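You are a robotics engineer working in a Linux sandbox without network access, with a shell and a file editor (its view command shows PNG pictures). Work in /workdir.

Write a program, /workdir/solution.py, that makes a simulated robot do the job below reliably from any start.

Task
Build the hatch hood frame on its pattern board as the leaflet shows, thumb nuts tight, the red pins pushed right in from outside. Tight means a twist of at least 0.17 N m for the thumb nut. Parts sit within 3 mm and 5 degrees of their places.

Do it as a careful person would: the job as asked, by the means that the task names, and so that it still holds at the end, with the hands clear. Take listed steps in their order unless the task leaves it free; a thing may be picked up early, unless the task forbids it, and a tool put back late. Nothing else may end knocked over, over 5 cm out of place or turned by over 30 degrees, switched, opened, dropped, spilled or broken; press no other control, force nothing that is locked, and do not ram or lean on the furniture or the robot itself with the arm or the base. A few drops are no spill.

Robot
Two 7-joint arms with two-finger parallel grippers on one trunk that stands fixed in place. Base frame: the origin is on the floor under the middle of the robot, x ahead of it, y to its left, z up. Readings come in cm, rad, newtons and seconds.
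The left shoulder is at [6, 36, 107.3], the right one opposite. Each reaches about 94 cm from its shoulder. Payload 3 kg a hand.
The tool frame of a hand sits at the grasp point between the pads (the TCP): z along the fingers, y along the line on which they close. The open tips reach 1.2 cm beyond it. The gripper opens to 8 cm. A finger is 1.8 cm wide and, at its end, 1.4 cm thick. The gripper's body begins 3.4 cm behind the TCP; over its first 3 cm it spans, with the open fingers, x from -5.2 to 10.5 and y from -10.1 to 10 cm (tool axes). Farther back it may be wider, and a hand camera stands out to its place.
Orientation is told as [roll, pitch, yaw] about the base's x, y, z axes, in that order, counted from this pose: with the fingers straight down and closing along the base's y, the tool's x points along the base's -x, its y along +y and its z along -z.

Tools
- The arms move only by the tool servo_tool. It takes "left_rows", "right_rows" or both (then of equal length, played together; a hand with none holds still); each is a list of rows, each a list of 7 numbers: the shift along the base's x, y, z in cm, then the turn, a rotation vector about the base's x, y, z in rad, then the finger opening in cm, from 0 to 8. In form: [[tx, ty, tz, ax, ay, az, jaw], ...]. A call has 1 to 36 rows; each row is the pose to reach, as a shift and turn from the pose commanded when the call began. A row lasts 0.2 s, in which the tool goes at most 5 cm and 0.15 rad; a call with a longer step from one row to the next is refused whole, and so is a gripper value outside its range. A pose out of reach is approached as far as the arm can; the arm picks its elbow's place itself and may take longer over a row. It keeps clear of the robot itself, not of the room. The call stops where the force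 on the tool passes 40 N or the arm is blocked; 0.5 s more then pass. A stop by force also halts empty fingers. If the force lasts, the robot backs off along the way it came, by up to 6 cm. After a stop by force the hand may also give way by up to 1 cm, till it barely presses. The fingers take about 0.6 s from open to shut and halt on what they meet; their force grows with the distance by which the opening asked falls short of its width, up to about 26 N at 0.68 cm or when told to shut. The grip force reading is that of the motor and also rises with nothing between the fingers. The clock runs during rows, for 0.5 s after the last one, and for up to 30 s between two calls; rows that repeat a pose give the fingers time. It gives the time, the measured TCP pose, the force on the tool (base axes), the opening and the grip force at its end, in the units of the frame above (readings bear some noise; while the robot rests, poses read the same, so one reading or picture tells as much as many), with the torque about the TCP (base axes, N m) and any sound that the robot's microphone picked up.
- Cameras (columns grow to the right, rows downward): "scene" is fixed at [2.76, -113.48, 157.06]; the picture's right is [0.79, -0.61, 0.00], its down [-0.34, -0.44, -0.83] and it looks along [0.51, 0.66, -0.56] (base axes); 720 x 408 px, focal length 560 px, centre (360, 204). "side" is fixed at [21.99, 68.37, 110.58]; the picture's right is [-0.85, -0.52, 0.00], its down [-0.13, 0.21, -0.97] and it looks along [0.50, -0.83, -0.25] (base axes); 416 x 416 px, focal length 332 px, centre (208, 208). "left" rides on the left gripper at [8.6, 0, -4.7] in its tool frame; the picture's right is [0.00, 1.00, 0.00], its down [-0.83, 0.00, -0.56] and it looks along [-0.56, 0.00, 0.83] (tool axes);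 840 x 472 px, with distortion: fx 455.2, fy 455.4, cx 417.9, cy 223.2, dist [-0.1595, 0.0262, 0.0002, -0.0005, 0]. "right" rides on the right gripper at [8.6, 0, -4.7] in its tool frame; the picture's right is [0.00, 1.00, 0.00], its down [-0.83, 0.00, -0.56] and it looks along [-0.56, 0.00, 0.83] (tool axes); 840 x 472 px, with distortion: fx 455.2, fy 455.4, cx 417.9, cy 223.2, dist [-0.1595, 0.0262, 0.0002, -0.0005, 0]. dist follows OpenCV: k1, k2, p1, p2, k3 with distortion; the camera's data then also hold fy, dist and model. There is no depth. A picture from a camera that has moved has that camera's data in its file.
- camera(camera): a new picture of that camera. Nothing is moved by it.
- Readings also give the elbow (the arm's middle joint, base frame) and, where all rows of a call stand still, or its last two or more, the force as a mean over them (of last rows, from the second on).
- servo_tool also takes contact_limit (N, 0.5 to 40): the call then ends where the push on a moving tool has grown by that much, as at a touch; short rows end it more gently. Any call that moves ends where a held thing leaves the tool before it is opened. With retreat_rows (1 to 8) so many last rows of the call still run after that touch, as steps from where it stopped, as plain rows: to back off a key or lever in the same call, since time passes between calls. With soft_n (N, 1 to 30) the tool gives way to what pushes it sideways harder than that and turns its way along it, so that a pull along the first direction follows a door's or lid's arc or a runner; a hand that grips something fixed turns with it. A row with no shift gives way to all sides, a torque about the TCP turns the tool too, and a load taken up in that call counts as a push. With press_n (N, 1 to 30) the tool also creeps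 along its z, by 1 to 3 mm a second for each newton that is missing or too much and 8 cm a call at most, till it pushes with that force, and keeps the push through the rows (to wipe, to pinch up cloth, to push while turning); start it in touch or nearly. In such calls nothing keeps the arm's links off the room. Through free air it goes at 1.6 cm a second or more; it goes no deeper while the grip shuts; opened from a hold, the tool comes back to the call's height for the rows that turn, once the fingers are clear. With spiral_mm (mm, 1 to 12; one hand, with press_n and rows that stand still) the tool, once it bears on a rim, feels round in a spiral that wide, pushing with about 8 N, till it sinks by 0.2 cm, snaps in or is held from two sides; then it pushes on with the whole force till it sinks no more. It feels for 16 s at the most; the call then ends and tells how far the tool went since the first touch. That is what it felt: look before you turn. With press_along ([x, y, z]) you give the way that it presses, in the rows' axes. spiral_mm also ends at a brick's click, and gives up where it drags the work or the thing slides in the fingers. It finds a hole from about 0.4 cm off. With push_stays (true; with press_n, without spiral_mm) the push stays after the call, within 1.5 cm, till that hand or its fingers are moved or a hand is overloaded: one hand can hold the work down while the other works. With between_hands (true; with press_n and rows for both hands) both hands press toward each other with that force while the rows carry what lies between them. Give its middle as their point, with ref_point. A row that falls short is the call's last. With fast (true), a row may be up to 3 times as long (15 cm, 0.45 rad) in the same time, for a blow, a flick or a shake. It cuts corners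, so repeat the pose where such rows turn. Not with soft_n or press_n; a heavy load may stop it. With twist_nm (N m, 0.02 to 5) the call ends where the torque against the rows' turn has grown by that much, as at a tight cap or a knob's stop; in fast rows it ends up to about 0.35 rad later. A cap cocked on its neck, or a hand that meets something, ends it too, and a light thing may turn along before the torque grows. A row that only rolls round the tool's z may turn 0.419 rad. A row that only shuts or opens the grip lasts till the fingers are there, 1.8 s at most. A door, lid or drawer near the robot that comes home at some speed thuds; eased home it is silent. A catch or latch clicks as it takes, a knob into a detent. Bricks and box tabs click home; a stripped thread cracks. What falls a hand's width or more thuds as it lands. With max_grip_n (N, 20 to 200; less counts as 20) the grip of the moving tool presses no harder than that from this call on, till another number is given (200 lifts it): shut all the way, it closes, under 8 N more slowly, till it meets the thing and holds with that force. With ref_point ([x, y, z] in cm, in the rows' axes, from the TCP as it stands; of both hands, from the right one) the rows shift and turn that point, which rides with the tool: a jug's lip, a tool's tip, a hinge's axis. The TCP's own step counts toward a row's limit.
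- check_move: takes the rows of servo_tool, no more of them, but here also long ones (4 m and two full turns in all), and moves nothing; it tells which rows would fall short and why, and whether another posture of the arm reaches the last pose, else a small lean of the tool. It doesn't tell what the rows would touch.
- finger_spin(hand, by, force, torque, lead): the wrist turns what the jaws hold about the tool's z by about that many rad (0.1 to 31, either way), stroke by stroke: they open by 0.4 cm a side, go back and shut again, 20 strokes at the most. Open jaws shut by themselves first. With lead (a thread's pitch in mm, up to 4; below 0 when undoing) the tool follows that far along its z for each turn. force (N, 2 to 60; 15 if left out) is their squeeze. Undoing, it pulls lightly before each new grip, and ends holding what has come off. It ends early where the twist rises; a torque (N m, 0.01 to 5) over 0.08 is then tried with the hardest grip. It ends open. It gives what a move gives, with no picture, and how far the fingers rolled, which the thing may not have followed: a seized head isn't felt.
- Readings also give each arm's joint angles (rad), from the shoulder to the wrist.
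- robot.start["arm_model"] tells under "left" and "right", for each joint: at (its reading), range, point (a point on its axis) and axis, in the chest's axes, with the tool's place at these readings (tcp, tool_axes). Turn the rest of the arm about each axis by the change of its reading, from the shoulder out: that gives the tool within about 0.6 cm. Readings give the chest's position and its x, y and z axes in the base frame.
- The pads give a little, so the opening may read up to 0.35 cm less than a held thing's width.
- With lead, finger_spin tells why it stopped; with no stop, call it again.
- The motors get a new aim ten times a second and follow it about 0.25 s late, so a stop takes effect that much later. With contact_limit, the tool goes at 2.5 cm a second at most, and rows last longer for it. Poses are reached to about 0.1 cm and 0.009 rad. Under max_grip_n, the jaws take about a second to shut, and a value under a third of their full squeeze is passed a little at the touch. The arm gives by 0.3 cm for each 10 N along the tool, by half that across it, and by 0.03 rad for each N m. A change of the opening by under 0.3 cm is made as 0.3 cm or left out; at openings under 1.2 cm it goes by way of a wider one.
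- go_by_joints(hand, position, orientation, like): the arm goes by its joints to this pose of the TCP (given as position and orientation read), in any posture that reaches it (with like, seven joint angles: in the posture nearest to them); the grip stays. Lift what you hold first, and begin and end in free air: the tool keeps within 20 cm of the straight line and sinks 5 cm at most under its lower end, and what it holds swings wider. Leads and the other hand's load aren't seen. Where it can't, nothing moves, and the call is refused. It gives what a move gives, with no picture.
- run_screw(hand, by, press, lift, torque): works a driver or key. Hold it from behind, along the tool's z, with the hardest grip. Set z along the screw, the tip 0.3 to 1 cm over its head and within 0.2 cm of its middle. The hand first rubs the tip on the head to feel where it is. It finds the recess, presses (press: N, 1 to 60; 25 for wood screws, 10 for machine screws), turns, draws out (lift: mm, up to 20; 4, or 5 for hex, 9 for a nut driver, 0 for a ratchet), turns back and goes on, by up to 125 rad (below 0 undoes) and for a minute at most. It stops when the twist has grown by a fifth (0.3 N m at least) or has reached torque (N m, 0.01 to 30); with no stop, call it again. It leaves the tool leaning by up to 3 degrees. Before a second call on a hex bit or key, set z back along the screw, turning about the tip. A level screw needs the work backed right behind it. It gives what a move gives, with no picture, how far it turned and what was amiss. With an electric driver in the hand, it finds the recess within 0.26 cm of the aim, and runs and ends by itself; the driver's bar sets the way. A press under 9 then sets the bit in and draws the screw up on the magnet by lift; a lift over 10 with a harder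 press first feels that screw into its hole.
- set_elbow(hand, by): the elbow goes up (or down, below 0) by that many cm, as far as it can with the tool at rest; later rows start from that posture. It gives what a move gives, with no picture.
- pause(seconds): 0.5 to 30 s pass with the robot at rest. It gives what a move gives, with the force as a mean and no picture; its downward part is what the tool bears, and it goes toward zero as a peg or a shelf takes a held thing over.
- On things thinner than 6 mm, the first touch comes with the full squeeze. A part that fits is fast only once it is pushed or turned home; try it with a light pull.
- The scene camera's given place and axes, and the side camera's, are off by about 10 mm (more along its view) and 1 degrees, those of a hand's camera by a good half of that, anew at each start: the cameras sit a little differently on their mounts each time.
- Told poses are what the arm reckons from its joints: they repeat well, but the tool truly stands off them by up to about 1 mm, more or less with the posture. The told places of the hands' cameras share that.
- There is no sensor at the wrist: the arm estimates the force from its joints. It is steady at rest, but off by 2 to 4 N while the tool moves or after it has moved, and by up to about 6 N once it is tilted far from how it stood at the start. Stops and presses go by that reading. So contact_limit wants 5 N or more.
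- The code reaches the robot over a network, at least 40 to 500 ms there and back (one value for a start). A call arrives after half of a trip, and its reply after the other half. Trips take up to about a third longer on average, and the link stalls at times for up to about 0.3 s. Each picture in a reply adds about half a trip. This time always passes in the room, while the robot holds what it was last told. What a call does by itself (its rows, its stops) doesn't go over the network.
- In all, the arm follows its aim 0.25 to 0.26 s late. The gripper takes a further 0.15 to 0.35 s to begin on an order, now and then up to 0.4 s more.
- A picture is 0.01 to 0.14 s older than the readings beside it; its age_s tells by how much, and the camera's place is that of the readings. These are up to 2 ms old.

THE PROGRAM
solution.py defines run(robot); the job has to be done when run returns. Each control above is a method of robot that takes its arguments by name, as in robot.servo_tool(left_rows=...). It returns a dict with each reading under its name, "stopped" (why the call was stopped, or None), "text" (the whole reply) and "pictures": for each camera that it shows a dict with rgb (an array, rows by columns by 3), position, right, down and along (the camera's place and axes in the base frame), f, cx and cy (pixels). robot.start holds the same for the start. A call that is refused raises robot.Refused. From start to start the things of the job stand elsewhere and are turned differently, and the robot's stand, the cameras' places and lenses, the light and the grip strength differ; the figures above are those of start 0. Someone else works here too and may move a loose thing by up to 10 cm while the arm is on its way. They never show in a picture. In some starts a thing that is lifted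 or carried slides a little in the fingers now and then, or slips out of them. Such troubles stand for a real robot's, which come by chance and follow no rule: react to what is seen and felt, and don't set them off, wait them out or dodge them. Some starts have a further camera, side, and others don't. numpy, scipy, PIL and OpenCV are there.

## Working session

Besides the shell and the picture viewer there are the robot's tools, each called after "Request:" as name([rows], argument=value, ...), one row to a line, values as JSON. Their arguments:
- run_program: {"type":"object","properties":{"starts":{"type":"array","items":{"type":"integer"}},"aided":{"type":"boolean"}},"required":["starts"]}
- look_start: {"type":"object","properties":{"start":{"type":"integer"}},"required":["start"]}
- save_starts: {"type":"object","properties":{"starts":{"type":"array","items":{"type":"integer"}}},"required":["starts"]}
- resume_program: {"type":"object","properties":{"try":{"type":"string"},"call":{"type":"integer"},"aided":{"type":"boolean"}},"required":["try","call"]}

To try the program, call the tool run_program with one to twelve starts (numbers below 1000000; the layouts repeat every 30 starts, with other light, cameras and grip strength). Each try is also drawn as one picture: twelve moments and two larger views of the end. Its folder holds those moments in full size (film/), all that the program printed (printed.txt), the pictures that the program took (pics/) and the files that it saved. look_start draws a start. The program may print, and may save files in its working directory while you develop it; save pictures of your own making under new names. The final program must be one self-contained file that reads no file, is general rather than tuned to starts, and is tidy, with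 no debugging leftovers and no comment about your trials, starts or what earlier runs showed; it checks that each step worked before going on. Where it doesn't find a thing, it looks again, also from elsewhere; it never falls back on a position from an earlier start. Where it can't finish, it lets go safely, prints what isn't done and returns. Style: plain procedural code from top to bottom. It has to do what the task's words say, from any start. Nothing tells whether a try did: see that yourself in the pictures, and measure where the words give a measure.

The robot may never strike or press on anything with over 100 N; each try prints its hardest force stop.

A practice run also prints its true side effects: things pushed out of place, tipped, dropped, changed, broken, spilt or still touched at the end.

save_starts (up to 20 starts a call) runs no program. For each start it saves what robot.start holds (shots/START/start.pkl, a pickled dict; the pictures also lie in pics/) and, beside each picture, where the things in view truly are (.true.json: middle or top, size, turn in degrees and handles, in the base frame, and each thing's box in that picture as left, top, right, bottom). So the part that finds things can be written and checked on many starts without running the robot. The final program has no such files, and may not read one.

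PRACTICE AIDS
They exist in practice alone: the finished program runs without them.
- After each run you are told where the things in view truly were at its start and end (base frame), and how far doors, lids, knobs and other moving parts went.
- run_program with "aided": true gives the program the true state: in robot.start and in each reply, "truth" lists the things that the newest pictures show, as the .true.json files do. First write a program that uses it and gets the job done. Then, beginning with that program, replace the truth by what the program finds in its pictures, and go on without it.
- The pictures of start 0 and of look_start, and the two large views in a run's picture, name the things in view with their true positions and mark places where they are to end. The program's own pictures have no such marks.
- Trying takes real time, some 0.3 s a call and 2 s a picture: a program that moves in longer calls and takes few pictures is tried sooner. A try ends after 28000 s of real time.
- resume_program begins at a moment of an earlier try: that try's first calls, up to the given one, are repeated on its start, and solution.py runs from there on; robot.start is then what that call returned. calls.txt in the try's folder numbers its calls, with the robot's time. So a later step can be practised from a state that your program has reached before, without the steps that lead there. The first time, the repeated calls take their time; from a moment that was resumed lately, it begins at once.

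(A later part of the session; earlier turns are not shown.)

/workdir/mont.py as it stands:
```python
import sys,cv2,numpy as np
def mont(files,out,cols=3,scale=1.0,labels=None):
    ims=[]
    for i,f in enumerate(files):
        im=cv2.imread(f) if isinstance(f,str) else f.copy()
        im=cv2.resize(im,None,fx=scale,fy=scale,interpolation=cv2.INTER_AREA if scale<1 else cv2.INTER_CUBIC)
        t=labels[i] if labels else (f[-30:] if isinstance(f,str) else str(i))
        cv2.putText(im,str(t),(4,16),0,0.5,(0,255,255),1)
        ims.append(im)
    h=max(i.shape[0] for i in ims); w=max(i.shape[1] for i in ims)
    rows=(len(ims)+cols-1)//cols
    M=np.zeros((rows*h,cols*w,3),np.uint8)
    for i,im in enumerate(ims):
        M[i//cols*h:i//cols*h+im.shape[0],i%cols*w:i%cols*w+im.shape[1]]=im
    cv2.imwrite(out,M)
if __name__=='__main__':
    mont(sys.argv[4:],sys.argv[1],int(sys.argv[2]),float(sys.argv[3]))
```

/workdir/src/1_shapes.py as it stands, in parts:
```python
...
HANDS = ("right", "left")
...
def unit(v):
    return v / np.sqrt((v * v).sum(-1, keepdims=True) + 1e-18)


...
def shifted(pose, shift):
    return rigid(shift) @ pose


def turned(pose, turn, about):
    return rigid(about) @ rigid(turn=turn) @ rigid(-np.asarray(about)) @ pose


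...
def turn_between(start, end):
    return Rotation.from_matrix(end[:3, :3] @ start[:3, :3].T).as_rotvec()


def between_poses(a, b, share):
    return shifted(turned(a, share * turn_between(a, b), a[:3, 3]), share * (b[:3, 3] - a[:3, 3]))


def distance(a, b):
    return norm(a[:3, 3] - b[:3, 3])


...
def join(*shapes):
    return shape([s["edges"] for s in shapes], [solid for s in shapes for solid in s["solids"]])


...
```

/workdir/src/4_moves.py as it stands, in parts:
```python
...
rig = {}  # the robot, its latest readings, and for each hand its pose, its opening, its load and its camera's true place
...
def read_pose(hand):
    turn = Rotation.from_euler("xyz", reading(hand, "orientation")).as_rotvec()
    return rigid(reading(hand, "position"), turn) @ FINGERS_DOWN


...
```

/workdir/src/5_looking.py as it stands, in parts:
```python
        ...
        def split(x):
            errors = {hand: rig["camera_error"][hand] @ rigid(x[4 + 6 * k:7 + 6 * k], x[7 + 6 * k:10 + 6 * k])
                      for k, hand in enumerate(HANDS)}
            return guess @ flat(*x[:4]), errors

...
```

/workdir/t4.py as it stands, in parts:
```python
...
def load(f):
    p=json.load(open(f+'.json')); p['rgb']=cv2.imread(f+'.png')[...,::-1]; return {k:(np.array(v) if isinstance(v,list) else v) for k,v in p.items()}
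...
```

```bash
cd /workdir; for s in 3 10 13 14; do echo "== $s"; grep -A30 CRASH runs/016_start$s/notes.txt | grep -E "File|line" | tail -6 | sed 's/.*line/line/' | tr '\n' ';'; echo; grep -B7 CRASH runs/016_start$s/notes.txt | cut -c1-230; done; tail -qn1 runs/016_start*/notes.txt | cut -c1-150
```

```text
== 3
line 1418, in swing;line 643, in play;line 628, in command;line 1596, in g;line 67, in call;line 53, in _answer;
 349    662 p71 strokes right 37 3.423 [-0.  0.  0.] -1.257 [-0. -0.  0.]
 351    665 p72 anchor right 0.615 700 [0.004 0.122 0.035] [-0.    -0.001 -0.001]
 352    668 p72 feel False -0.021 [0.5 1.9 0. ]
 357    677 p72 stroke [2.32, 2.3, 2.16] [0.18, 0.04, 0.11] [20.3 -2.  -1.2]
 363    689 p72 stroke [2.16, 2.16, 2.16] [0.16, 0.26, 0.17] [-1.5 -8.2 -0.6]
 369    700 p72 stroke [2.16, 2.16, 2.16] [0.22, 0.23, 0.12] [ 32.2 -19.4  -3.2]
 373    708 p72 !! servo_tool stopped in row 3 (right hand): the force on the tool passed its limit at 40 N (the readings are from after the []
 374    709 p72 CRASH Traceback (most recent call last):
== 10
line 1418, in swing;line 643, in play;line 628, in command;line 1596, in g;line 67, in call;line 53, in _answer;
 479    991 p94 pushed -0.186
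 481    995 p94 strokes right 37 3.423 [-0.  0.  0.] -1.257 [-0. -0.  0.]
 483   1000 p95 anchor right 0.644 700 [-0.096 -0.231  0.061] [-0.     0.001  0.   ]
 484   1004 p95 feel False -0.06 [ 0.1 -3.2 -0.1]
 489   1014 p95 stroke [2.16, 2.16, 2.16] [-0.15, -0.13, -0.08] [-5.9 -1.4 -0.3]
 495   1028 p95 stroke [2.16, 2.16, 2.16] [-0.13, -0.14, -0.06] [-20.2   1.1  -2.4]
 499   1036 p95 !! servo_tool stopped in row 9 (right hand): the force on the tool passed its limit at 43 N (the readings are from after the []
 500   1038 p95 CRASH Traceback (most recent call last):
== 13
line 1418, in swing;line 643, in play;line 628, in command;line 1596, in g;line 67, in call;line 53, in _answer;
 571   1120 p80 stroke [2.19, 2.19, 2.19] [0.15, -0.08, 0.06] [ 3.4  0.4 -1.5]
 577   1134 p80 stroke [2.19, 2.19, 2.19] [-0.07, -0.19, -0.13] [ 4.1  0.8 -1.6]
 583   1146 p80 stroke [2.19, 2.19, 2.19] [-0.06, 0.08, 0.02] [ 2.   1.6 -1.3]
 589   1159 p80 stroke [2.19, 2.19, 2.19] [0.14, -0.05, 0.1] [ 7.1  0.7 -1.8]
 595   1172 p80 stroke [2.17, 2.17, 2.17] [-0.06, 0.04, -0.01] [ 20.4   1.4 -13.6]
 601   1186 p80 stroke [2.17, 2.17, 2.17] [0.07, 0.02, -0.02] [ 28.7 -14.4   0.1]
 603   1187 p80 !! servo_tool stopped in row 11 (right hand): the force on the tool passed its limit at 46 N (the readings are from after th []
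 605   1192 p80 CRASH Traceback (most recent call last):
== 14
line 1419, in swing;line 643, in play;line 628, in command;line 1596, in g;line 67, in call;line 53, in _answer;
 367    729 p66 stroke [2.17, 2.17, 2.17] [0.06, 0.0, -0.03] [1.3 3.6 2. ]
 373    741 p66 stroke [2.17, 2.17, 2.17] [0.1, 0.06, 0.14] [-3.4  8.7  2.5]
 379    752 p66 stroke [2.17, 2.17, 2.17] [-0.09, 0.04, 0.05] [3.1 5.4 1.8]
 385    763 p66 stroke [2.17, 2.17, 2.17] [0.25, 0.11, -0.02] [-1.6 12.8 -2.8]
 391    774 p66 stroke [2.17, 2.17, 2.2] [0.05, 0.1, 0.09] [-15.   20.9  10.3]
 397    785 p66 stroke [2.2, 2.17, 2.17] [0.03, 0.05, 0.02] [  8.5  18.4 -10.4]
 401    792 p66 !! servo_tool stopped in row 3 (left hand): the force on the tool passed its limit at 44 N (the readings are from after the  []
 402    794 p66 CRASH Traceback (most recent call last):
 294    616 p98 cpu {'OPENBLAS_NUM_THREADS': '1', 'OMP_NUM_THREADS': '1'} 2 106.602 MB 189
 500   1038 p95 cpu {'OPENBLAS_NUM_THREADS': '1', 'OMP_NUM_THREADS': '1'} 2 91.572 MB 189
 559   1115 p103 cpu {'OPENBLAS_NUM_THREADS': '1', 'OMP_NUM_THREADS': '1'} 2 95.193 MB 184
 759   1459 p120 cpu {'OPENBLAS_NUM_THREADS': '1', 'OMP_NUM_THREADS': '1'} 2 122.382 MB 185
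 605   1192 p80 cpu {'OPENBLAS_NUM_THREADS': '1', 'OMP_NUM_THREADS': '1'} 2 62.608 MB 184
 402    794 p66 cpu {'OPENBLAS_NUM_THREADS': '1', 'OMP_NUM_THREADS': '1'} 2 63.057 MB 185
 133    287 p42 cpu {'OPENBLAS_NUM_THREADS': '1', 'OMP_NUM_THREADS': '1'} 2 48.378 MB 185
 439    810 p82 cpu {'OPENBLAS_NUM_THREADS': '1', 'OMP_NUM_THREADS': '1'} 2 64.472 MB 185
 374    709 p72 cpu {'OPENBLAS_NUM_THREADS': '1', 'OMP_NUM_THREADS': '1'} 2 55.114 MB 185
 872   1800 p140 cpu {'OPENBLAS_NUM_THREADS': '1', 'OMP_NUM_THREADS': '1'} 2 127.678 MB 186
 595   1194 p86 cpu {'OPENBLAS_NUM_THREADS': '1', 'OMP_NUM_THREADS': '1'} 2 68.211 MB 183
 829   1667 p204 cpu {'OPENBLAS_NUM_THREADS': '1', 'OMP_NUM_THREADS': '1'} 2 92.188 MB 186
```

```bash
cd /workdir && for s in 015_start0 015_start2 015_start4 015_start6 016_start3 016_start7 016_start8 016_start9 016_start10 016_start11 016_start12 016_start13 016_start14 016_start16; do echo "== $s"; python - $s <<'E'
import sys,re,numpy as np
cur=None
for l in open(f'/workdir/runs/{sys.argv[1]}/notes.txt'):
    if ' strokes ' in l:
        if cur: print(cur)
        w=l.split(); cur=f'{w[0]} {w[4]} n={w[5]} F:'
    elif ' stroke ' in l:
        m=re.findall(r'\[([^\]]*)\]',l); g=[float(x) for x in m[0].split(',')]; F=np.array([float(x) for x in m[2].split()])
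        cur+=' %d%s'%(np.linalg.norm(F[:2]),'*' if np.ptp(g)>0.05 else '')
    elif '!!' in l and 'force on the tool' in l and cur: cur+=' STOP'
print(cur)
E
done
```

```text
== 015_start0
None
== 015_start2
None
== 015_start4
225 right n=12 F: 1 3 4 2 6 3 7 3 8 2 7 3 5 7 6 6 8 4 7 3 6 8 2 3 2 4 2* 1* STOP
416 right n=37 F: 2 0 3 2 2 0 2 2 1* 1*
496 left n=37 F: 3 5 5 1 5 2 7 0 0* 1*
578 right n=37 F: 1 2 0 0 1 1 1 2 3* 1* STOP
== 015_start6
193 right n=12 F: 1 2 1 0 3 3 1 1 1 4 0 0 0 0 1 1 0 3 5 3 4 2 3 3 3 3 4* 6*
384 right n=37 F: 1 0 1 1 2 2 2 3 1* 4*
472 left n=37 F: 2 4 5 4 2 5 3 3 0* 0*
553 right n=37 F: 1 2 2 4 2 1 3 2 3* 0* STOP STOP STOP STOP STOP STOP STOP STOP STOP STOP
== 016_start3
210 right n=17 F: 9 3 5 11 4 4 11 7 5 3 6 4 4 5 7 7 7 3 1* 7* STOP
349 right n=37 F: 20* 8 37 STOP
== 016_start7
370 right n=12 F: 1 2 2 2 5 2 5 6 3 1 3 2 3 2 8 4 2 2 5 2 3 3 4 3 3 3* 2* STOP STOP STOP STOP
559 right n=37 F: 6 9 3 9 4 7 3 12 6* 0* STOP
640 left n=37 F: 8 8 5 6 7 6 9 6 1* 4* STOP STOP STOP STOP
733 right n=37 F: 4 4 6 7 7 7 6 5 4* 2* STOP STOP
== 016_start8
214 right n=17 F: 7 7 9 5 4 8 6 6 4 4 10 11 8 7 9 8 8 9 3* 6* STOP STOP STOP
360 right n=37 F: 3 2 1 6 2 3 2 3 2* 1*
438 right n=37 F: 3 3 3 4 3 5 5 2 2* 4*
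517 right n=37 F: 2 2 2 3 2 1 4 3 3* 3*
== 016_start9
199 left n=11 F: 3 4 4 6 3 6 5 3 4 5 4 3 3 4 3 3 3 5 6 2 2 5 5 3 4 5 4 4 5 3* 3* STOP STOP STOP STOP
417 right n=37 F: 3 1* 1 3 6 0 5 3 0* 1* STOP STOP STOP STOP STOP STOP STOP STOP STOP STOP STOP STOP STOP STOP STOP STOP STOP STOP STOP STOP STOP STOP
== 016_start10
278 left n=12 F: 4 6 3 5 4 3 2 3 4 3 4 4 5 4 3 4 3 4 6 5 4 4 3 3 4 5 4 4* 3*
481 right n=37 F: 6 20 STOP
== 016_start11
241 left n=12 F: 3 5 3 5 4 5 3 2 6 2 5 3 3 5 4 6 8 7 8 8 5 6 5 5 6 4* 5* STOP
430 right n=37 F: 9* 5 STOP 1 5 16 STOP 6 25 12 18 10 10 STOP 4* 2 7*
== 016_start12
221 right n=12 F: 1 3 4 1 3 3 2 3 3 3 2 5 4 2 4 3 3 4 1 3 4 3 2 4 0 1 1* 2* STOP STOP STOP
415 right n=37 F: 1 2 2 1 4 3 2 5 1* 3*
494 left n=37 F: 5 2 4 3 4 2 4 6 4* 5*
576 right n=37 F: 1 0 1 2 1 0 2 0 2* 3* STOP STOP
== 016_start13
201 left n=12 F: 3 3 3 3 1 5 2 5 2 4 2 4 7 1 3 4 3 1 2 1 3 3 7 3 3 3 5* 2* STOP STOP STOP
394 right n=37 F: 0 1 4 2 2 1 1 2 0* 3*
474 left n=37 F: 3 2 6 6 4 4 6 6 3* 3* STOP
556 right n=37 F: 3 3 4 2 7 20 32 STOP
== 016_start14
233 left n=12 F: 5 2 4 4 3 3 4 3 5 4 5 4 2 2 4 4 4 4 3 6 3 3 9 6 12 25 20 STOP
== 016_start16
238 left n=12 F: 4 4 3 4 2 3 4 3 3 3 3 3 5 3 4 4 4 3 4 4 4 3 3 4 5 2 2* 6*
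```

```bash
cd /workdir && cat calls.py; python calls.py 016_start3 350 373 | cut -c1-260
```

```text
import pickle,sys,numpy as np
np.set_printoptions(suppress=True,precision=2,linewidth=200)
L=pickle.load(open(f'runs/{sys.argv[1]}/log.pkl','rb')); base=int(sys.argv[4]) if len(sys.argv)>4 else 0
for i in range(int(sys.argv[2]),int(sys.argv[3])+1):
    n,kw,r=L[i-base]
    if isinstance(r,str): print(i,n,'REFUSED',r); continue
    h='right' if 'right_rows' in kw else 'left' if 'left_rows' in kw else kw.get('hand',kw.get('camera'))
    rows=kw.get(h+'_rows'); extra=[l for l in r['text'].split('\n') if not l.startswith(('left_','right_','time_s','chest','truth'))]
    print(i,r.get('time_s'),n,h,(len(rows),np.array(rows[-1])) if rows else '',{k:v for k,v in kw.items() if 'rows' not in k and k not in('camera','hand')},'pos',r.get(h+'_position'),'F',r.get(h+'_wrist_force'),'q',np.array(r.get(h+'_joint angles',[])),' '.join(extra)[:330] if n!='camera' else '')
350 665.3 servo_tool right (8, array([-0.  , -0.04, -0.16, -0.02,  0.02,  0.7 ,  3.1 ])) {} pos [81.47, -29.14, 83.79] F [1.3, 0.7, -2.4] q [-0.02  0.96  0.16  1.21 -0.16  0.99 -0.92] right joints allow a turn about the tool's z of: [3.316, -2.967]
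351 None camera right  {} pos None F None q [] 
352 668.1 servo_tool right (6, array([-0.01,  0.15, -4.46,  0.  , -0.  , -0.  ,  3.1 ])) {'contact_limit': 12} pos [81.42, -28.93, 79.3] F [0.5, 1.9, 0.0] q [-0.01  1.04  0.15  1.19 -0.17  0.93 -0.91] right joints allow a turn about the tool's z of: [3.316, -2
353 670.4 servo_tool right (9, array([0.  , 0.  , 0.  , 0.  , 0.  , 2.34, 3.1 ])) {'fast': True} pos [81.47, -28.98, 79.36] F [0.8, 0.9, -0.6] q [-0.24  1.11  0.52  1.17 -0.56  1.   -3.09] right joints allow a turn about the tool's z of: [5.585, -0.698]
354 671.8 servo_tool right (3, array([0., 0., 0., 0., 0., 0., 0.])) {} pos [81.48, -29.01, 79.37] F [1.4, -0.6, -0.9] q [-0.24  1.11  0.52  1.17 -0.56  1.   -3.09] right joints allow a turn about the tool's z of: [5.585, -0.698]
355 675.0 servo_tool right (13, array([0.  , 0.  , 0.  , 0.  , 0.  , 2.12, 0.  ])) {'fast': True} pos [81.69, -29.04, 79.31] F [10.1, -2.5, -1.7] q [ 0.2   1.04 -0.16  1.18  0.17  0.93  0.76] right joints allow a turn about the tool's z of: [1.396, -4.712]
356 676.1 servo_tool right (3, array([-0.23,  0.17,  0.01, -0.  ,  0.01, -0.25,  0.  ])) {'fast': True} pos [81.66, -29.06, 79.31] F [19.3, -4.1, -2.4] q [ 0.22  1.04 -0.2   1.18  0.21  0.93  0.99] right joints allow a turn about the tool's z of: [1.222, -5.06
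357 677.3 servo_tool right (3, array([-0.2 ,  0.19,  0.01, -0.  ,  0.01, -0.26,  0.  ])) {'fast': True} pos [81.49, -28.76, 79.32] F [20.3, -2.0, -1.2] q [ 0.26  1.05 -0.24  1.18  0.26  0.94  1.24] right joints allow a turn about the tool's z of: [1.047, -5.23
358 679.7 servo_tool right (3, array([0. , 0. , 0. , 0. , 0. , 0. , 3.1])) {} pos [81.5, -28.76, 79.33] F [0.9, 0.4, -1.9] q [ 0.26  1.05 -0.24  1.17  0.26  0.95  1.24] right joints allow a turn about the tool's z of: [1.047, -5.236]
359 683.3 servo_tool right (15, array([ 0. ,  0. ,  0. , -0. , -0. , -1.6,  3.1])) {'fast': True} pos [81.04, -28.66, 79.39] F [-0.1, -2.6, -1.5] q [-0.26  1.1   0.54  1.2  -0.57  0.99 -3.08] right joints allow a turn about the tool's z of: [5.585, -0.698]
360 684.9 servo_tool right (3, array([0., 0., 0., 0., 0., 0., 0.])) {} pos [81.18, -29.09, 79.36] F [5.8, -8.3, -1.4] q [-0.26  1.1   0.53  1.19 -0.57  0.99 -3.08] right joints allow a turn about the tool's z of: [5.585, -0.698]
361 686.3 servo_tool right (4, array([ 0.28,  0.22, -0.04, -0.01,  0.01, -0.52,  0.  ])) {'fast': True} pos [81.22, -28.89, 79.34] F [-5.6, -10.7, 0.3] q [-0.2   1.09  0.45  1.18 -0.49  0.98 -2.59] right joints allow a turn about the tool's z of: [5.061, -1.22
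362 687.4 servo_tool right (3, array([ 0.  ,  0.  ,  0.  , -0.  , -0.  , -0.26,  0.  ])) {'fast': True} pos [81.25, -28.8, 79.35] F [-3.1, -7.0, 1.5] q [-0.17  1.07  0.41  1.18 -0.44  0.97 -2.35] right joints allow a turn about the tool's z of: [4.887, -1.396]
363 688.6 servo_tool right (3, array([ 0.  ,  0.  ,  0.  ,  0.  ,  0.  , -0.26,  0.  ])) {'fast': True} pos [81.31, -28.71, 79.33] F [-1.5, -8.2, -0.6] q [-0.15  1.07  0.37  1.19 -0.4   0.96 -2.11] right joints allow a turn about the tool's z of: [4.538, -1.74
364 691.2 servo_tool right (3, array([0. , 0. , 0. , 0. , 0. , 0. , 3.1])) {} pos [81.31, -28.71, 79.33] F [-0.8, 0.4, -0.8] q [-0.15  1.07  0.37  1.19 -0.4   0.96 -2.12] right joints allow a turn about the tool's z of: [4.538, -1.571]
365 692.8 servo_tool right (5, array([0.  , 0.  , 0.  , 0.  , 0.  , 1.04, 3.1 ])) {'fast': True} pos [81.41, -28.57, 79.4] F [1.8, -3.5, -0.9] q [-0.24  1.11  0.53  1.16 -0.56  1.   -3.1 ] right joints allow a turn about the tool's z of: [5.585, -0.698]
366 694.5 servo_tool right (3, array([0., 0., 0., 0., 0., 0., 0.])) {} pos [81.53, -28.98, 79.39] F [6.9, -8.2, -1.5] q [-0.24  1.11  0.53  1.16 -0.56  1.   -3.09] right joints allow a turn about the tool's z of: [5.585, -0.698]
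367 697.9 servo_tool right (13, array([-0.07,  0.11, -0.07, -0.  ,  0.  ,  2.12,  0.  ])) {'fast': True} pos [81.73, -29.09, 79.32] F [13.1, -12.3, -1.7] q [ 0.2   1.04 -0.17  1.18  0.16  0.93  0.76] right joints allow a turn about the tool's z of: [1.396, -4.
368 699.1 servo_tool right (3, array([-0.27,  0.22,  0.  ,  0.01,  0.01, -0.26,  0.  ])) {'fast': True} pos [81.68, -29.11, 79.31] F [27.5, -14.0, -3.1] q [ 0.23  1.04 -0.21  1.18  0.21  0.93  0.99] right joints allow a turn about the tool's z of: [1.222, -5.0
369 700.3 servo_tool right (3, array([-0.21,  0.24,  0.01,  0.01,  0.01, -0.26,  0.  ])) {'fast': True} pos [81.64, -29.13, 79.3] F [32.2, -19.4, -3.2] q [ 0.25  1.05 -0.24  1.18  0.27  0.94  1.23] right joints allow a turn about the tool's z of: [1.047, -5.23
370 702.7 servo_tool right (3, array([0. , 0. , 0. , 0. , 0. , 0. , 3.1])) {} pos [81.66, -29.13, 79.31] F [-0.3, 0.1, -1.1] q [ 0.25  1.05 -0.24  1.17  0.27  0.95  1.22] right joints allow a turn about the tool's z of: [1.047, -5.236]
371 706.2 servo_tool right (15, array([-0.17,  0.26,  0.02, -0.  ,  0.01, -1.6 ,  3.1 ])) {'fast': True} pos [80.72, -28.69, 79.34] F [1.9, -15.6, -2.5] q [-0.26  1.08  0.54  1.24 -0.58  0.96 -3.05] right joints allow a turn about the tool's z of: [5.585, -0.6
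372 707.8 servo_tool right (3, array([0., 0., 0., 0., 0., 0., 0.])) {} pos [80.78, -29.2, 79.34] F [4.3, -23.9, -1.9] q [-0.27  1.08  0.53  1.24 -0.58  0.95 -3.06] right joints allow a turn about the tool's z of: [5.585, -0.698]
373 708.8 servo_tool right (13, array([ 0.69,  0.33, -0.02, -0.02,  0.01,  2.13,  0.  ])) {'fast': True} pos [80.86, -29.18, 79.35] F [-5.6, -1.0, -0.8] q [-0.26  1.1   0.53  1.2  -0.57  0.99 -3.05] right joints allow a turn about the tool's z of: [5.585, -0.6
```

```bash
cd /workdir && export OMP_NUM_THREADS=1 OPENBLAS_NUM_THREADS=1 && cat > t18.py <<'E'
from lib import *
import re,collections,sys
C=collections.Counter()
for run in sorted(glob.glob('runs/01[56]_*')):
    try: L=pickle.load(open(run+'/log.pkl','rb'))
    except Exception: continue
    for n,kw,r in L[1:]:
        if isinstance(r,dict):
            for l in r['text'].split('\n'):
                if l.strip() and not re.match(r'(left_|right_|time_s|chest|truth|.*joints allow)',l): C[n+': '+re.sub(r'-?[\d.]*\d','#',l).replace('right','H').replace('left hand','H hand')[:330]]+=1
for k,v in C.most_common(30): print(v,k)
E
python t18.py
```

```text
1684 camera: taken
1012 servo_tool: stops so far: #, the hardest at # N
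325 set_elbow: H hand out of reach, approached as far as the arm can: row #
126 servo_tool: stopped in row # (H hand): the force on the tool changed by as much as was asked; the commanded pose now lies on the row's line, as far along as the tool got
42 set_elbow: stops so far: #, the hardest at # N
28 servo_tool: hardest press of base, trunk or arm so far: # N
23 servo_tool: the H tool went since the first touch: [#, #, #]
12 servo_tool: stopped in row # (H hand): the force on the tool passed its limit at # N (the readings are from after the stop); the commanded pose is now the measured one
9 servo_tool: stopped in row # (H hand): it sank and bears again, or is held from two sides; the commanded pose is now the measured one
6 servo_tool: stopped in row # (H hand): the held thing left the tool; the commanded pose is now the measured one
6 servo_tool: the left forearm leant on something, up to # N
2 servo_tool: H hand out of reach, approached as far as the arm can: row # (row #: the arm would meet the other arm; short by # cm and # rad)
1 set_elbow: hardest press of base, trunk or arm so far: # N
1 servo_tool: the left tool went since the first touch: [#, #, #]
1 servo_tool: H hand out of reach, approached as far as the arm can: row # (row #: joint # at its end (# is at the shoulder); short by # cm and # rad)
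1 servo_tool: H hand out of reach, approached as far as the arm can: row # (row #: joint #, # at its end (# is at the shoulder); short by # cm and # rad)
```

```bash
cd /workdir && export OMP_NUM_THREADS=1 OPENBLAS_NUM_THREADS=1 && cat > t19.py <<'E'
from lib import *
import re,sys
for run in sorted(glob.glob('runs/016_*')):
    L=pickle.load(open(run+'/log.pkl','rb')); rig['readings']=R=dict(L[0][2]); C={h:read_pose(h) for h in HANDS}; out=[]; errs=[]; prev={h:0 for h in HANDS}
    for i,(n,kw,r) in enumerate(L):
        if i==0 or not isinstance(r,dict): continue
        R.update(r)
        for l in r['text'].split('\n'):
            if 'leant' in l or 'out of reach' in l and n!='set_elbow': out.append(f'\n   {i} '+l[:150]+'\n  ')
        for h in HANDS:
            rows=kw.get(h+'_rows')
            if rows:
                s=C[h]; e=np.array(rows[-1]); C[h]=shifted(turned(s,e[3:6],s[:3,3]),e[:3])
                st=r.get('stopped') or ''
                if 'measured one' in st or 'press_n' in kw: C[h]=read_pose(h)
                elif "row's line" in st:
                    P=[s]+[shifted(turned(s,np.array(w[3:6]),s[:3,3]),w[:3]) for w in rows]
                    t=(read_pose(h)-s)[:3,3]@unit(e[:3])/norm(e[:3]); C[h]=between_poses(s,C[h],t)
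            if rows or kw.get('hand')==h:
                d=distance(C[h],read_pose(h)); a=norm(turn_between(C[h],read_pose(h))); errs.append((d,a))
                if (d>0.3 or a>0.02) and abs(d-prev[h])>0.12: out.append(f'{i}{n[:3]}{h[0]}:{d:.2f}/{a:.3f}/F{norm(R[h+"_wrist_force"]):.0f}')
                prev[h]=d
    print(run,np.percentile(errs,[50,90,99],axis=0).T.ravel(),' '.join(out[:22]))
E
python t19.py | cut -c1-420
```

```text
runs/016_start1 [0.055 0.103 0.236 0.005 0.012 0.016] 172serr:0.31/0.003/F4 245serr:0.34/0.018/F6
runs/016_start10 [0.068 0.16  0.319 0.004 0.007 0.013] 150serr:0.32/0.003/F4 494serr:0.52/0.011/F14 495serr:0.80/0.013/F20 498serr:0.49/0.011/F7
runs/016_start11 [0.098 0.629 1.32  0.006 0.015 0.072] 337serl:0.43/0.005/F7 343serl:0.40/0.005/F5 349serl:0.43/0.007/F9 354serl:0.32/0.004/F5 355serl:0.45/0.004/F10 360serl:0.33/0.007/F6 361serl:0.45/0.006/F7 366serl:0.34/0.004/F8 367serl:0.48/0.008/F8 372serl:0.35/0.002/F9 378serl:0.33/0.005/F7 384serl:0.35/0.007/F7 390serl:0.37/0.005/F9 396serl:0.37/0.006/F8 402serl:0.37/0.008/F9 422serr:0.54/0.006/F10 448serr:0.7
runs/016_start12 [0.077 0.14  9.014 0.006 0.012 0.585] 703serl:0.43/0.027/F8 
   708 right hand out of reach, approached as far as the arm can: row 8 (row 8: the arm would meet the other arm; short by 1.0 cm and 0.07 rad)
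   708serr:8.96/0.583/F2
runs/016_start13 [0.088 0.175 0.655 0.005 0.011 0.021] 191serl:0.78/0.009/F9 594serr:0.47/0.016/F16 595serr:0.70/0.021/F25 599serr:0.52/0.018/F14 600serr:1.05/0.025/F23 601serr:1.48/0.033/F32
runs/016_start14 [0.109 0.213 1.181 0.004 0.008 0.018] 103serr:0.34/0.002/F4 226serl:0.47/0.001/F9 371serl:0.39/0.008/F10 376serl:0.40/0.007/F9 382serl:0.40/0.013/F7 383serl:0.64/0.014/F20 384serl:0.90/0.018/F24 385serl:0.72/0.013/F13 388serl:0.71/0.014/F20 389serl:0.90/0.018/F26 393serl:0.57/0.009/F9 394serl:0.99/0.014/F27 396serl:1.26/0.019/F20 397serl:1.45/0.017/F23 399serl:0.72/0.012/F13 400serl:1.22/0.023/F29
runs/016_start15 [0.05  0.089 0.224 0.004 0.006 0.007] 
runs/016_start16 [4.33  4.425 4.472 0.106 0.114 0.118] 
   190 left hand out of reach, approached as far as the arm can: row 17 (row 17: the arm would meet the other arm; short by 1.0 cm and 0.017 rad)
   190serl:4.34/0.113/F1 231serl:4.31/0.115/F1 265serl:4.30/0.113/F1 266serl:4.43/0.117/F2 271serl:4.33/0.112/F2 362serl:4.30/0.110/F1 373serl:4.31/0.111/F1 
   438 right hand out of reach, approached as far as the arm can: row 14 (row 14: joint 1 at its end (1 is at the shoulder); short by 1.2 cm and 0.052 rad)
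   438serr:4.68/0.236/F2
runs/016_start3 [0.093 0.222 1.378 0.005 0.008 0.016] 355serr:0.35/0.011/F11 356serr:0.61/0.013/F20 360serr:0.64/0.010/F10 366serr:0.76/0.007/F11 367serr:1.07/0.008/F18 368serr:1.38/0.018/F31 369serr:1.69/0.016/F38 371serr:1.25/0.015/F16 372serr:1.76/0.017/F24
runs/016_start7 [0.069 0.147 0.223 0.005 0.01  0.014] 
   871 right hand out of reach, approached as far as the arm can: row 33 (row 33: joint 1, 2 at its end (1 is at the shoulder); short by 1.0 cm and 0.017 rad
   871serr:5.05/0.018/F4
runs/016_start8 [0.079 0.176 0.26  0.005 0.009 0.014] 335serr:0.33/0.009/F9 356serr:0.53/0.006/F9
runs/016_start9 [0.084 0.632 1.704 0.005 0.017 0.029] 539serr:0.50/0.009/F9 541serr:0.70/0.005/F14 543serr:0.91/0.015/F16 547serr:1.18/0.010/F21 556serr:0.61/0.006/F11 558serr:0.86/0.013/F15 560serr:1.06/0.015/F18 562serr:1.21/0.007/F24 564serr:0.37/0.008/F5 568serr:0.26/0.022/F12 572serr:0.67/0.025/F16 574serr:0.86/0.023/F18 576serr:1.01/0.022/F23 578serr:1.21/0.019/F26 581serr:0.42/0.019/F0 583serr:0.55/0.008/F1 60
```

```bash
cd /workdir && python - <<'E'
import pickle,glob
for run in sorted(glob.glob('runs/01[56]_*')):
    try: L=pickle.load(open(run+'/log.pkl','rb'))
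    except Exception: continue
    for i,(n,kw,r) in enumerate(L):
        if isinstance(r,dict) and ('leant' in r['text'] or 'held thing left' in r['text']): print(run,i,r['time_s'],[l[:75] for l in r['text'].split('\n') if 'leant' in l or 'held thing' in l or 'ound' in l])
E
cut -c1-210 runs/016_start1/notes.txt | grep -vE "feel|anchor|STATE" | tail -n 62 | head -42
```

```text
runs/015_start5 394 777.3 ['stopped in row 19 (right hand): the held thing left the tool; the commanded']
runs/015_start6 718 1446.4 ['the left forearm leant on something, up to 37 N']
runs/015_start6 719 1447.6 ['the left forearm leant on something, up to 39 N']
runs/015_start6 720 1448.7 ['the left forearm leant on something, up to 42 N']
runs/015_start6 721 1450.0 ['the left forearm leant on something, up to 30 N']
runs/015_start6 722 1452.5 ['the left forearm leant on something, up to 28 N']
runs/015_start6 723 1454.7 ['the left forearm leant on something, up to 9 N']
runs/016_start1 130 291.6 ['stopped in row 3 (right hand): the held thing left the tool; the commanded ']
runs/016_start12 63 143.1 ['stopped in row 4 (right hand): the held thing left the tool; the commanded ']
runs/016_start12 650 1247.8 ['stopped in row 4 (left hand): the held thing left the tool; the commanded p']
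runs/016_start7 95 217.3 ['stopped in row 11 (right hand): the held thing left the tool; the commanded']
runs/016_start7 333 766.9 ['stopped in row 5 (right hand): the held thing left the tool; the commanded ']
 234    506 p74 shut 1.92 36.9 [ 0.  -0.3  0.1]
 240    518 p76 measure mount 0.732 440 [-0.106  0.317 -0.316  0.004 -0.031 -0.029] near 0.73 far 0.74 colour 1.00
 240    518 p76 align [-0.108  0.317 -1.184] [ 0.004 -0.031  0.029]
 242    520 p77 measure mount 0.66 226 [ 0.023 -0.035  0.038  0.     0.007  0.005] near 0.66 far 0.67 colour 1.00
 242    520 p77 align [ 0.023 -0.034 -0.038] [ 0.     0.007 -0.005]
 243    520 p77 !! servo_tool stopped in row 5 (right hand): the force on the tool changed by as much as was asked; the commanded pose now l []
 244    522 p77 !! servo_tool stopped in row 6 (right hand): the force on the tool changed by as much as was asked; the commanded pose now l []
 246    526 p77 pushed 0.186
 249    530 p78 measure mount 0.423 344 [ 0.098 -0.288  0.196 -0.016 -0.008  0.022] near 0.35 far 0.42 colour 0.00
 249    530 p78 built mount True [ 0.125 -0.322 -0.381] [-0.015 -0.002 -0.028]
 249    530 p78 truth [67.2, 2.0, 78.0]/90.0 [84.3, 1.9, 78.0]/-90.0 [67.4, -23.8, 79.2]/92.0 [84.4, -23.9, 78.0]/-90.0
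 249    530 p78 TROUBLE the mount does not sit right
 249    530 p78 truth [67.2, 2.0, 78.0]/90.0 [84.3, 1.9, 78.0]/-90.0 [67.4, -23.8, 79.2]/92.0 [84.4, -23.9, 78.0]/-90.0
 255    544 p80 found mount 0.157 [ 86.409 -32.015  75.132   0.      0.     -3.104]
 255    544 p80 found mount 0.068 [ 85.955 -29.463  73.932   0.      0.     -3.131]
 255    544 p80 found mount 0.066 [ 85.335 -31.578  75.132   0.      0.     -3.137]
 255    544 p80 found mount 0.061 [ 84.015 -31.574  75.132   0.      0.     -3.137]
 255    544 p80 found mount 0.057 [ 82.653 -31.578  75.132   0.      0.     -3.138]
 255    544 p80 found mount 0.029 [ 66.626 -35.588  75.132   0.      0.     -0.115]
 255    544 p80 found mount 0.027 [ 76.675 -36.721  75.132   0.      0.      3.032]
 255    544 p80 found mount 0.025 [ 66.658 -39.404  73.932   0.      0.     -0.051]
 255    544 p80 found mount 0.0 [ 72.141 -32.136  73.932   0.      0.      3.141]
 259    554 p82 found mount 0.188 [ 95.229 -22.876  73.932   0.      0.      3.129]
 259    554 p82 found mount 0.165 [ 89.726 -19.089  73.932   0.      0.      0.629]
 259    554 p82 found mount 0.077 [ 88.149 -29.398  73.932   0.      0.     -3.139]
 259    554 p82 found mount 0.06 [ 87.525 -29.813  75.132   0.      0.      3.116]
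 259    554 p82 found mount 0.058 [ 88.803 -26.473  73.932   0.      0.      3.136]
 259    554 p82 found mount 0.033 [ 81.542 -39.726  75.132   0.      0.     -3.113]
 259    554 p82 found mount 0.026 [ 74.956 -36.506  75.132   0.      0.     -0.117]
 259    554 p82 found mount 0.02 [ 73.381 -36.322  75.132   0.      0.     -0.12 ]
 259    554 p82 found mount 0.016 [ 66.653 -39.46   73.932   0.      0.      0.026]
 259    554 p82 found mount 0.0 [ 74.939 -37.129  73.932   0.      0.     -0.15 ]
 294    616 p98 found mount 0.097 [101.541 -35.936  75.132   0.      0.      2.297]
 294    616 p98 found mount 0.02 [ 94.046 -23.567  75.132   0.      0.     -0.846]
 294    616 p98 CRASH Traceback (most recent call last):
  File "solution.py", line 1557, in build
    check_built(part, hand, pose)
    ~~~~~~~~~~~^^^^^^^^^^^^^^^^^^
  File "solution.py", line 1520, in check_built
    raise Trouble(f"the {kind} does not sit right")
<run_path>.Trouble: the mount does not sit right
```

```bash
cd /workdir && export OMP_NUM_THREADS=1; grep -E "=====plan" runs/016_start1/notes.txt | tail -2 | cut -c1-220; python calls.py 016_start1 241 248 | sed 's/q \[.*//' | cut -c1-200; cat show.py; python show.py 016_start1 76 77 78 79
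```

```text
 214    469 p69 =====plan mount -1 1 right fit [5.14  0.    2.184 3.142 0.1   3.142] from [ 66.99  -49.227  73.932   0.383] to [69.942  2.135 76.332  0.     0.    -3.136] False
 229    494 p73 =====plan mount -1 -1 right watched [ 5.434 -0.     2.356  3.142  0.4   -0.   ] from [ 92.15  -47.592  73.932  -2.74 ] to [ 70.043 -23.939  76.332   0.      0.     -3.136] False
241 520.3 servo_tool right (4, array([-0.19,  0.15, -1.36,  0.  , -0.03,  0.03,  0.  ])) {} pos [64.38, -23.92, 81.17] F [0.6, -0.3, -2.6] 
242 None camera left  {} pos None F None 
243 522.3 servo_tool right (8, array([ 0.  ,  0.  , -2.49,  0.  , -0.  , -0.  ,  0.  ])) {'contact_limit': 10} pos [64.43, -23.86, 80.3] F [0.2, 0.5, -2.7] 
244 524.3 servo_tool right (6, array([ 0.  ,  0.  , -1.66,  0.  , -0.  , -0.  ,  0.  ])) {'contact_limit': 10} pos [64.37, -23.91, 79.01] F [-0.8, -0.5, -0.3] 
245 525.4 servo_tool right (2, array([ 0.  ,  0.  , -0.37,  0.  , -0.  , -0.  ,  0.  ])) {'contact_limit': 10} pos [64.38, -23.89, 78.98] F [-1.9, -1.3, 5.3] 
246 526.4 servo_tool right (2, array([ 0.  ,  0.  ,  0.34,  0.  , -0.  , -0.  ,  0.  ])) {} pos [64.38, -23.9, 79.01] F [0.3, -1.2, 0.1] 
247 528.1 servo_tool right (3, array([0.  , 0.  , 0.  , 0.  , 0.  , 0.  , 3.08])) {} pos [64.38, -23.9, 79.01] F [0.9, -0.9, -0.5] 
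248 529.8 servo_tool right (5, array([-1.88, -0.08,  4.09,  0.  , -0.  , -0.  ,  3.08])) {} pos [62.49, -24.0, 83.05] F [1.0, 0.4, -0.3] 
# show.py run pic... : pictures with all fits made on them
from lib import *
import sys
run=sys.argv[1]; F=load_fits(run); ims=[]; pics=list(map(int,sys.argv[2:])); z=1.0 if len(pics)>2 else 1.6
for p in pics:
    im=cv2.resize(cv2.imread(pic_files(run)[p-1]),None,fx=z,fy=z,interpolation=cv2.INTER_CUBIC)
    for f in F:
        for v in f['views']:
            if v['pic']==p:
                body=f['body'] or SHAPES[f['kind']]
                overlay(fill(run,v),body,f['result'][0],z,blockers=f['blockers'],crop=False,col=(255,255,0) if f['body'] else (0,255,0),im=im)
    ims.append(im)
mont(ims,'/workdir/tmp/m.png',1 if len(pics)<3 else 2,1.0,pics)
```

View /workdir/tmp/m.png

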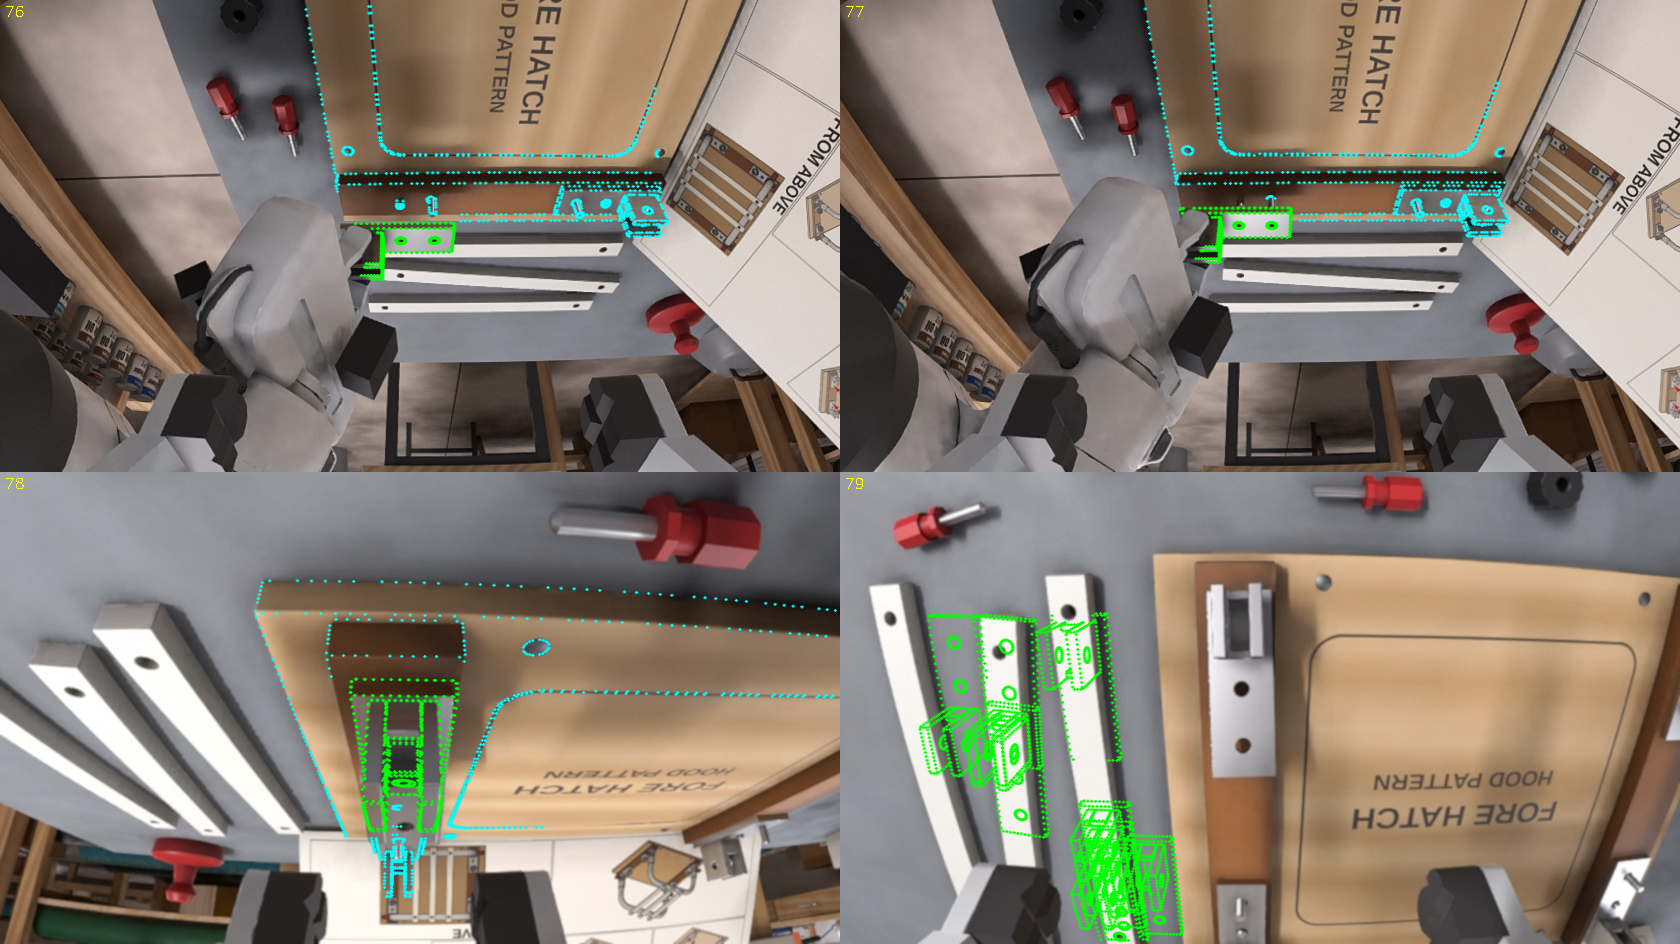

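```bash
cd /workdir && f(){ grep -vE "feel|STATE|found|changed by as much| stroke |truth" runs/016_start$1/notes.txt | awk -v a=$2 -v b=$3 '$1+0>=a && $1+0<=b' | cut -c1-200; }; echo == 15; f 15 108 133; echo == 14; grep -B9 "TROUBLE" runs/016_start14/notes.txt | grep -vE "feel|truth" | cut -c1-200;  echo == 7; f 7 86 135
```

```text
== 15
 109    241 p38 shut 1.92 43.4 [-0.3 -1.   3.9]
 116    256 p39 measure mount 0.751 344 [ 0.022  0.054 -0.01   0.     0.    -0.005] near 0.75 far 0.75 colour 1.00
 116    256 p39 =====plan mount 1 1 left watched [ 4.813  0.     2.398  3.142 -0.7   -0.   ] from [ 71.125 -10.947  75.24   -0.009] to [81.69   2.01  76.44   0.     0.    -0.005] False
 121    270 p40 measure mount 0.738 268 [ 0.092 -0.094  0.026  0.     0.     0.007] near 0.74 far 0.74 colour 1.00
 124    275 p40 shut 1.92 42.9 [ 0.9 -1.8  2.4]
 133    287 p42 anchor right 0.746 655 [-0.031  0.026 -0.025] [ 0.001 -0.001 -0.001]
 133    287 p42 anchor right 0.734 658 [-0.041  0.05  -0.037] [ 0.001 -0.    -0.001]
 133    287 p42 measure mount 0.678 403 [ 0.065  0.014  0.018  0.002  0.002 -0.003] near 0.68 far 0.68 colour 1.00
 133    287 p42 align [-0.065 -0.014 -1.518] [-0.002 -0.002  0.003]
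 133    287 p42 TROUBLE the mount can't be fitted as it is held
 133    287 p42 CRASH Traceback (most recent call last):
 133    287 p42 cpu {'OPENBLAS_NUM_THREADS': '1', 'OMP_NUM_THREADS': '1'} 2 48.378 MB 185
== 14
 122    271 p39 measure mount 0.619 392 [-0.025 -0.155  0.01   0.     0.     0.009] near 0.62 far 0.62 colour 1.00
 122    271 p39 =====plan mount 1 1 left watched [ 4.813  0.     2.398  3.142 -0.7   -0.   ] from [59.156 10.189 74.055  2.374] to [81.427  2.221 76.455  0.     0.     0.009] False
 125    282 p40 measure mount 0.708 269 [ 0.076  0.283  0.051  0.     0.    -0.   ] near 0.71 far 0.71 colour 1.00
 128    287 p40 shut 1.93 23.6 [-0.7 -4.3 -0.5]
 135    302 p42 anchor right 0.715 660 [ 0.167 -0.032 -0.049] [-0.001 -0.003 -0.001]
 135    302 p42 anchor right 0.714 659 [ 0.147 -0.011 -0.045] [-0.001 -0.003 -0.001]
 135    302 p42 measure mount 0.668 400 [-0.09   0.207  0.067 -0.002 -0.001  0.005] near 0.67 far 0.67 colour 1.00
 135    302 p42 align [ 0.092 -0.206 -1.567] [ 0.002  0.001 -0.005]
 135    302 p42 TROUBLE the mount can't be fitted as it is held
== 7
  90    208 p33 measure pad 0.792 116 [-0.006 -0.216 -0.029  0.     0.     0.001] near 0.79 far 0.79 colour 1.00
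  93    213 p33 shut 3.53 40.2 [-1.   0.5  3.5]
  95    214 p33 !! servo_tool stopped in row 11 (right hand): the held thing left the tool; the commanded pose is now the measured one []
  95    217 p33 TROUBLE the right hand did not get through (stopped in row 11 (right hand): the held thing left the tool; the commanded pose is now the measured one)
 106    246 p35 =====plan pad 0 1 left fit [-0.119  0.     1.555  3.142  0.2    3.142] from [75.575 -0.88  75.168 -0.004] to [75.881  2.003 75.168  0.     0.     0.001] False
 108    260 p36 measure pad 0.644 203 [-0.035  0.015  0.014  0.     0.     0.001] near 0.64 far 0.64 colour 1.00
 111    265 p36 shut 3.53 40.2 [-1.4  0.7 -0.3]
 114    268 p37 anchor left 0.798 110 [0.011 0.056 0.024] [ 0.001 -0.    -0.   ]
 114    268 p37 measure pad 0.577 97 [-0.012  0.008 -0.077  0.028 -0.002 -0.004] near 0.58 far 0.58 colour 1.00
 116    270 p38 anchor left 0.806 47 [-0.009  0.056 -0.009] [ 0.001  0.    -0.   ]
 116    270 p38 measure pad 0.602 96 [ 0.014  0.019  0.021  0.003 -0.004  0.003] near 0.60 far 0.60 colour 1.00
 116    270 p38 align [-0.014 -0.019 -1.521] [-0.003  0.004 -0.003]
 118    271 p39 anchor left 0.839 51 [-0.015  0.056 -0.008] [ 0.    -0.001 -0.   ]
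 118    271 p39 measure pad 0.615 97 [-0.024  0.018  0.023  0.001  0.006  0.003] near 0.61 far 0.61 colour 1.00
 118    271 p39 align [ 0.024 -0.018 -0.023] [-0.001 -0.006 -0.003]
 120    275 p39 pushed 0.076
 123    278 p40 anchor left 0.74 304 [-0.014  0.083 -0.014] [ 0.    -0.002 -0.002]
 123    278 p40 measure pad 0.52 201 [ 0.008 -0.029 -0.063  0.    -0.005 -0.   ] near 0.52 far 0.53 colour 0.33
 123    278 p40 built pad True [ 0.016  0.011 -0.013] [-0.001 -0.001 -0.003]
 123    278 p40 =====plan mount 1 1 right fit [5.14  0.    2.184 3.142 0.1   3.142] from [ 58.727 -56.034  73.968   0.112] to [ 71.194 -11.002  75.168   0.      0.      0.001] True
 127    291 p41 measure mount 0.659 375 [-0.068  0.001  0.054  0.     0.    -0.002] near 0.66 far 0.66 colour 1.00
 130    296 p41 shut 1.92 39.1 [-1.3  1.5  3.5]
```

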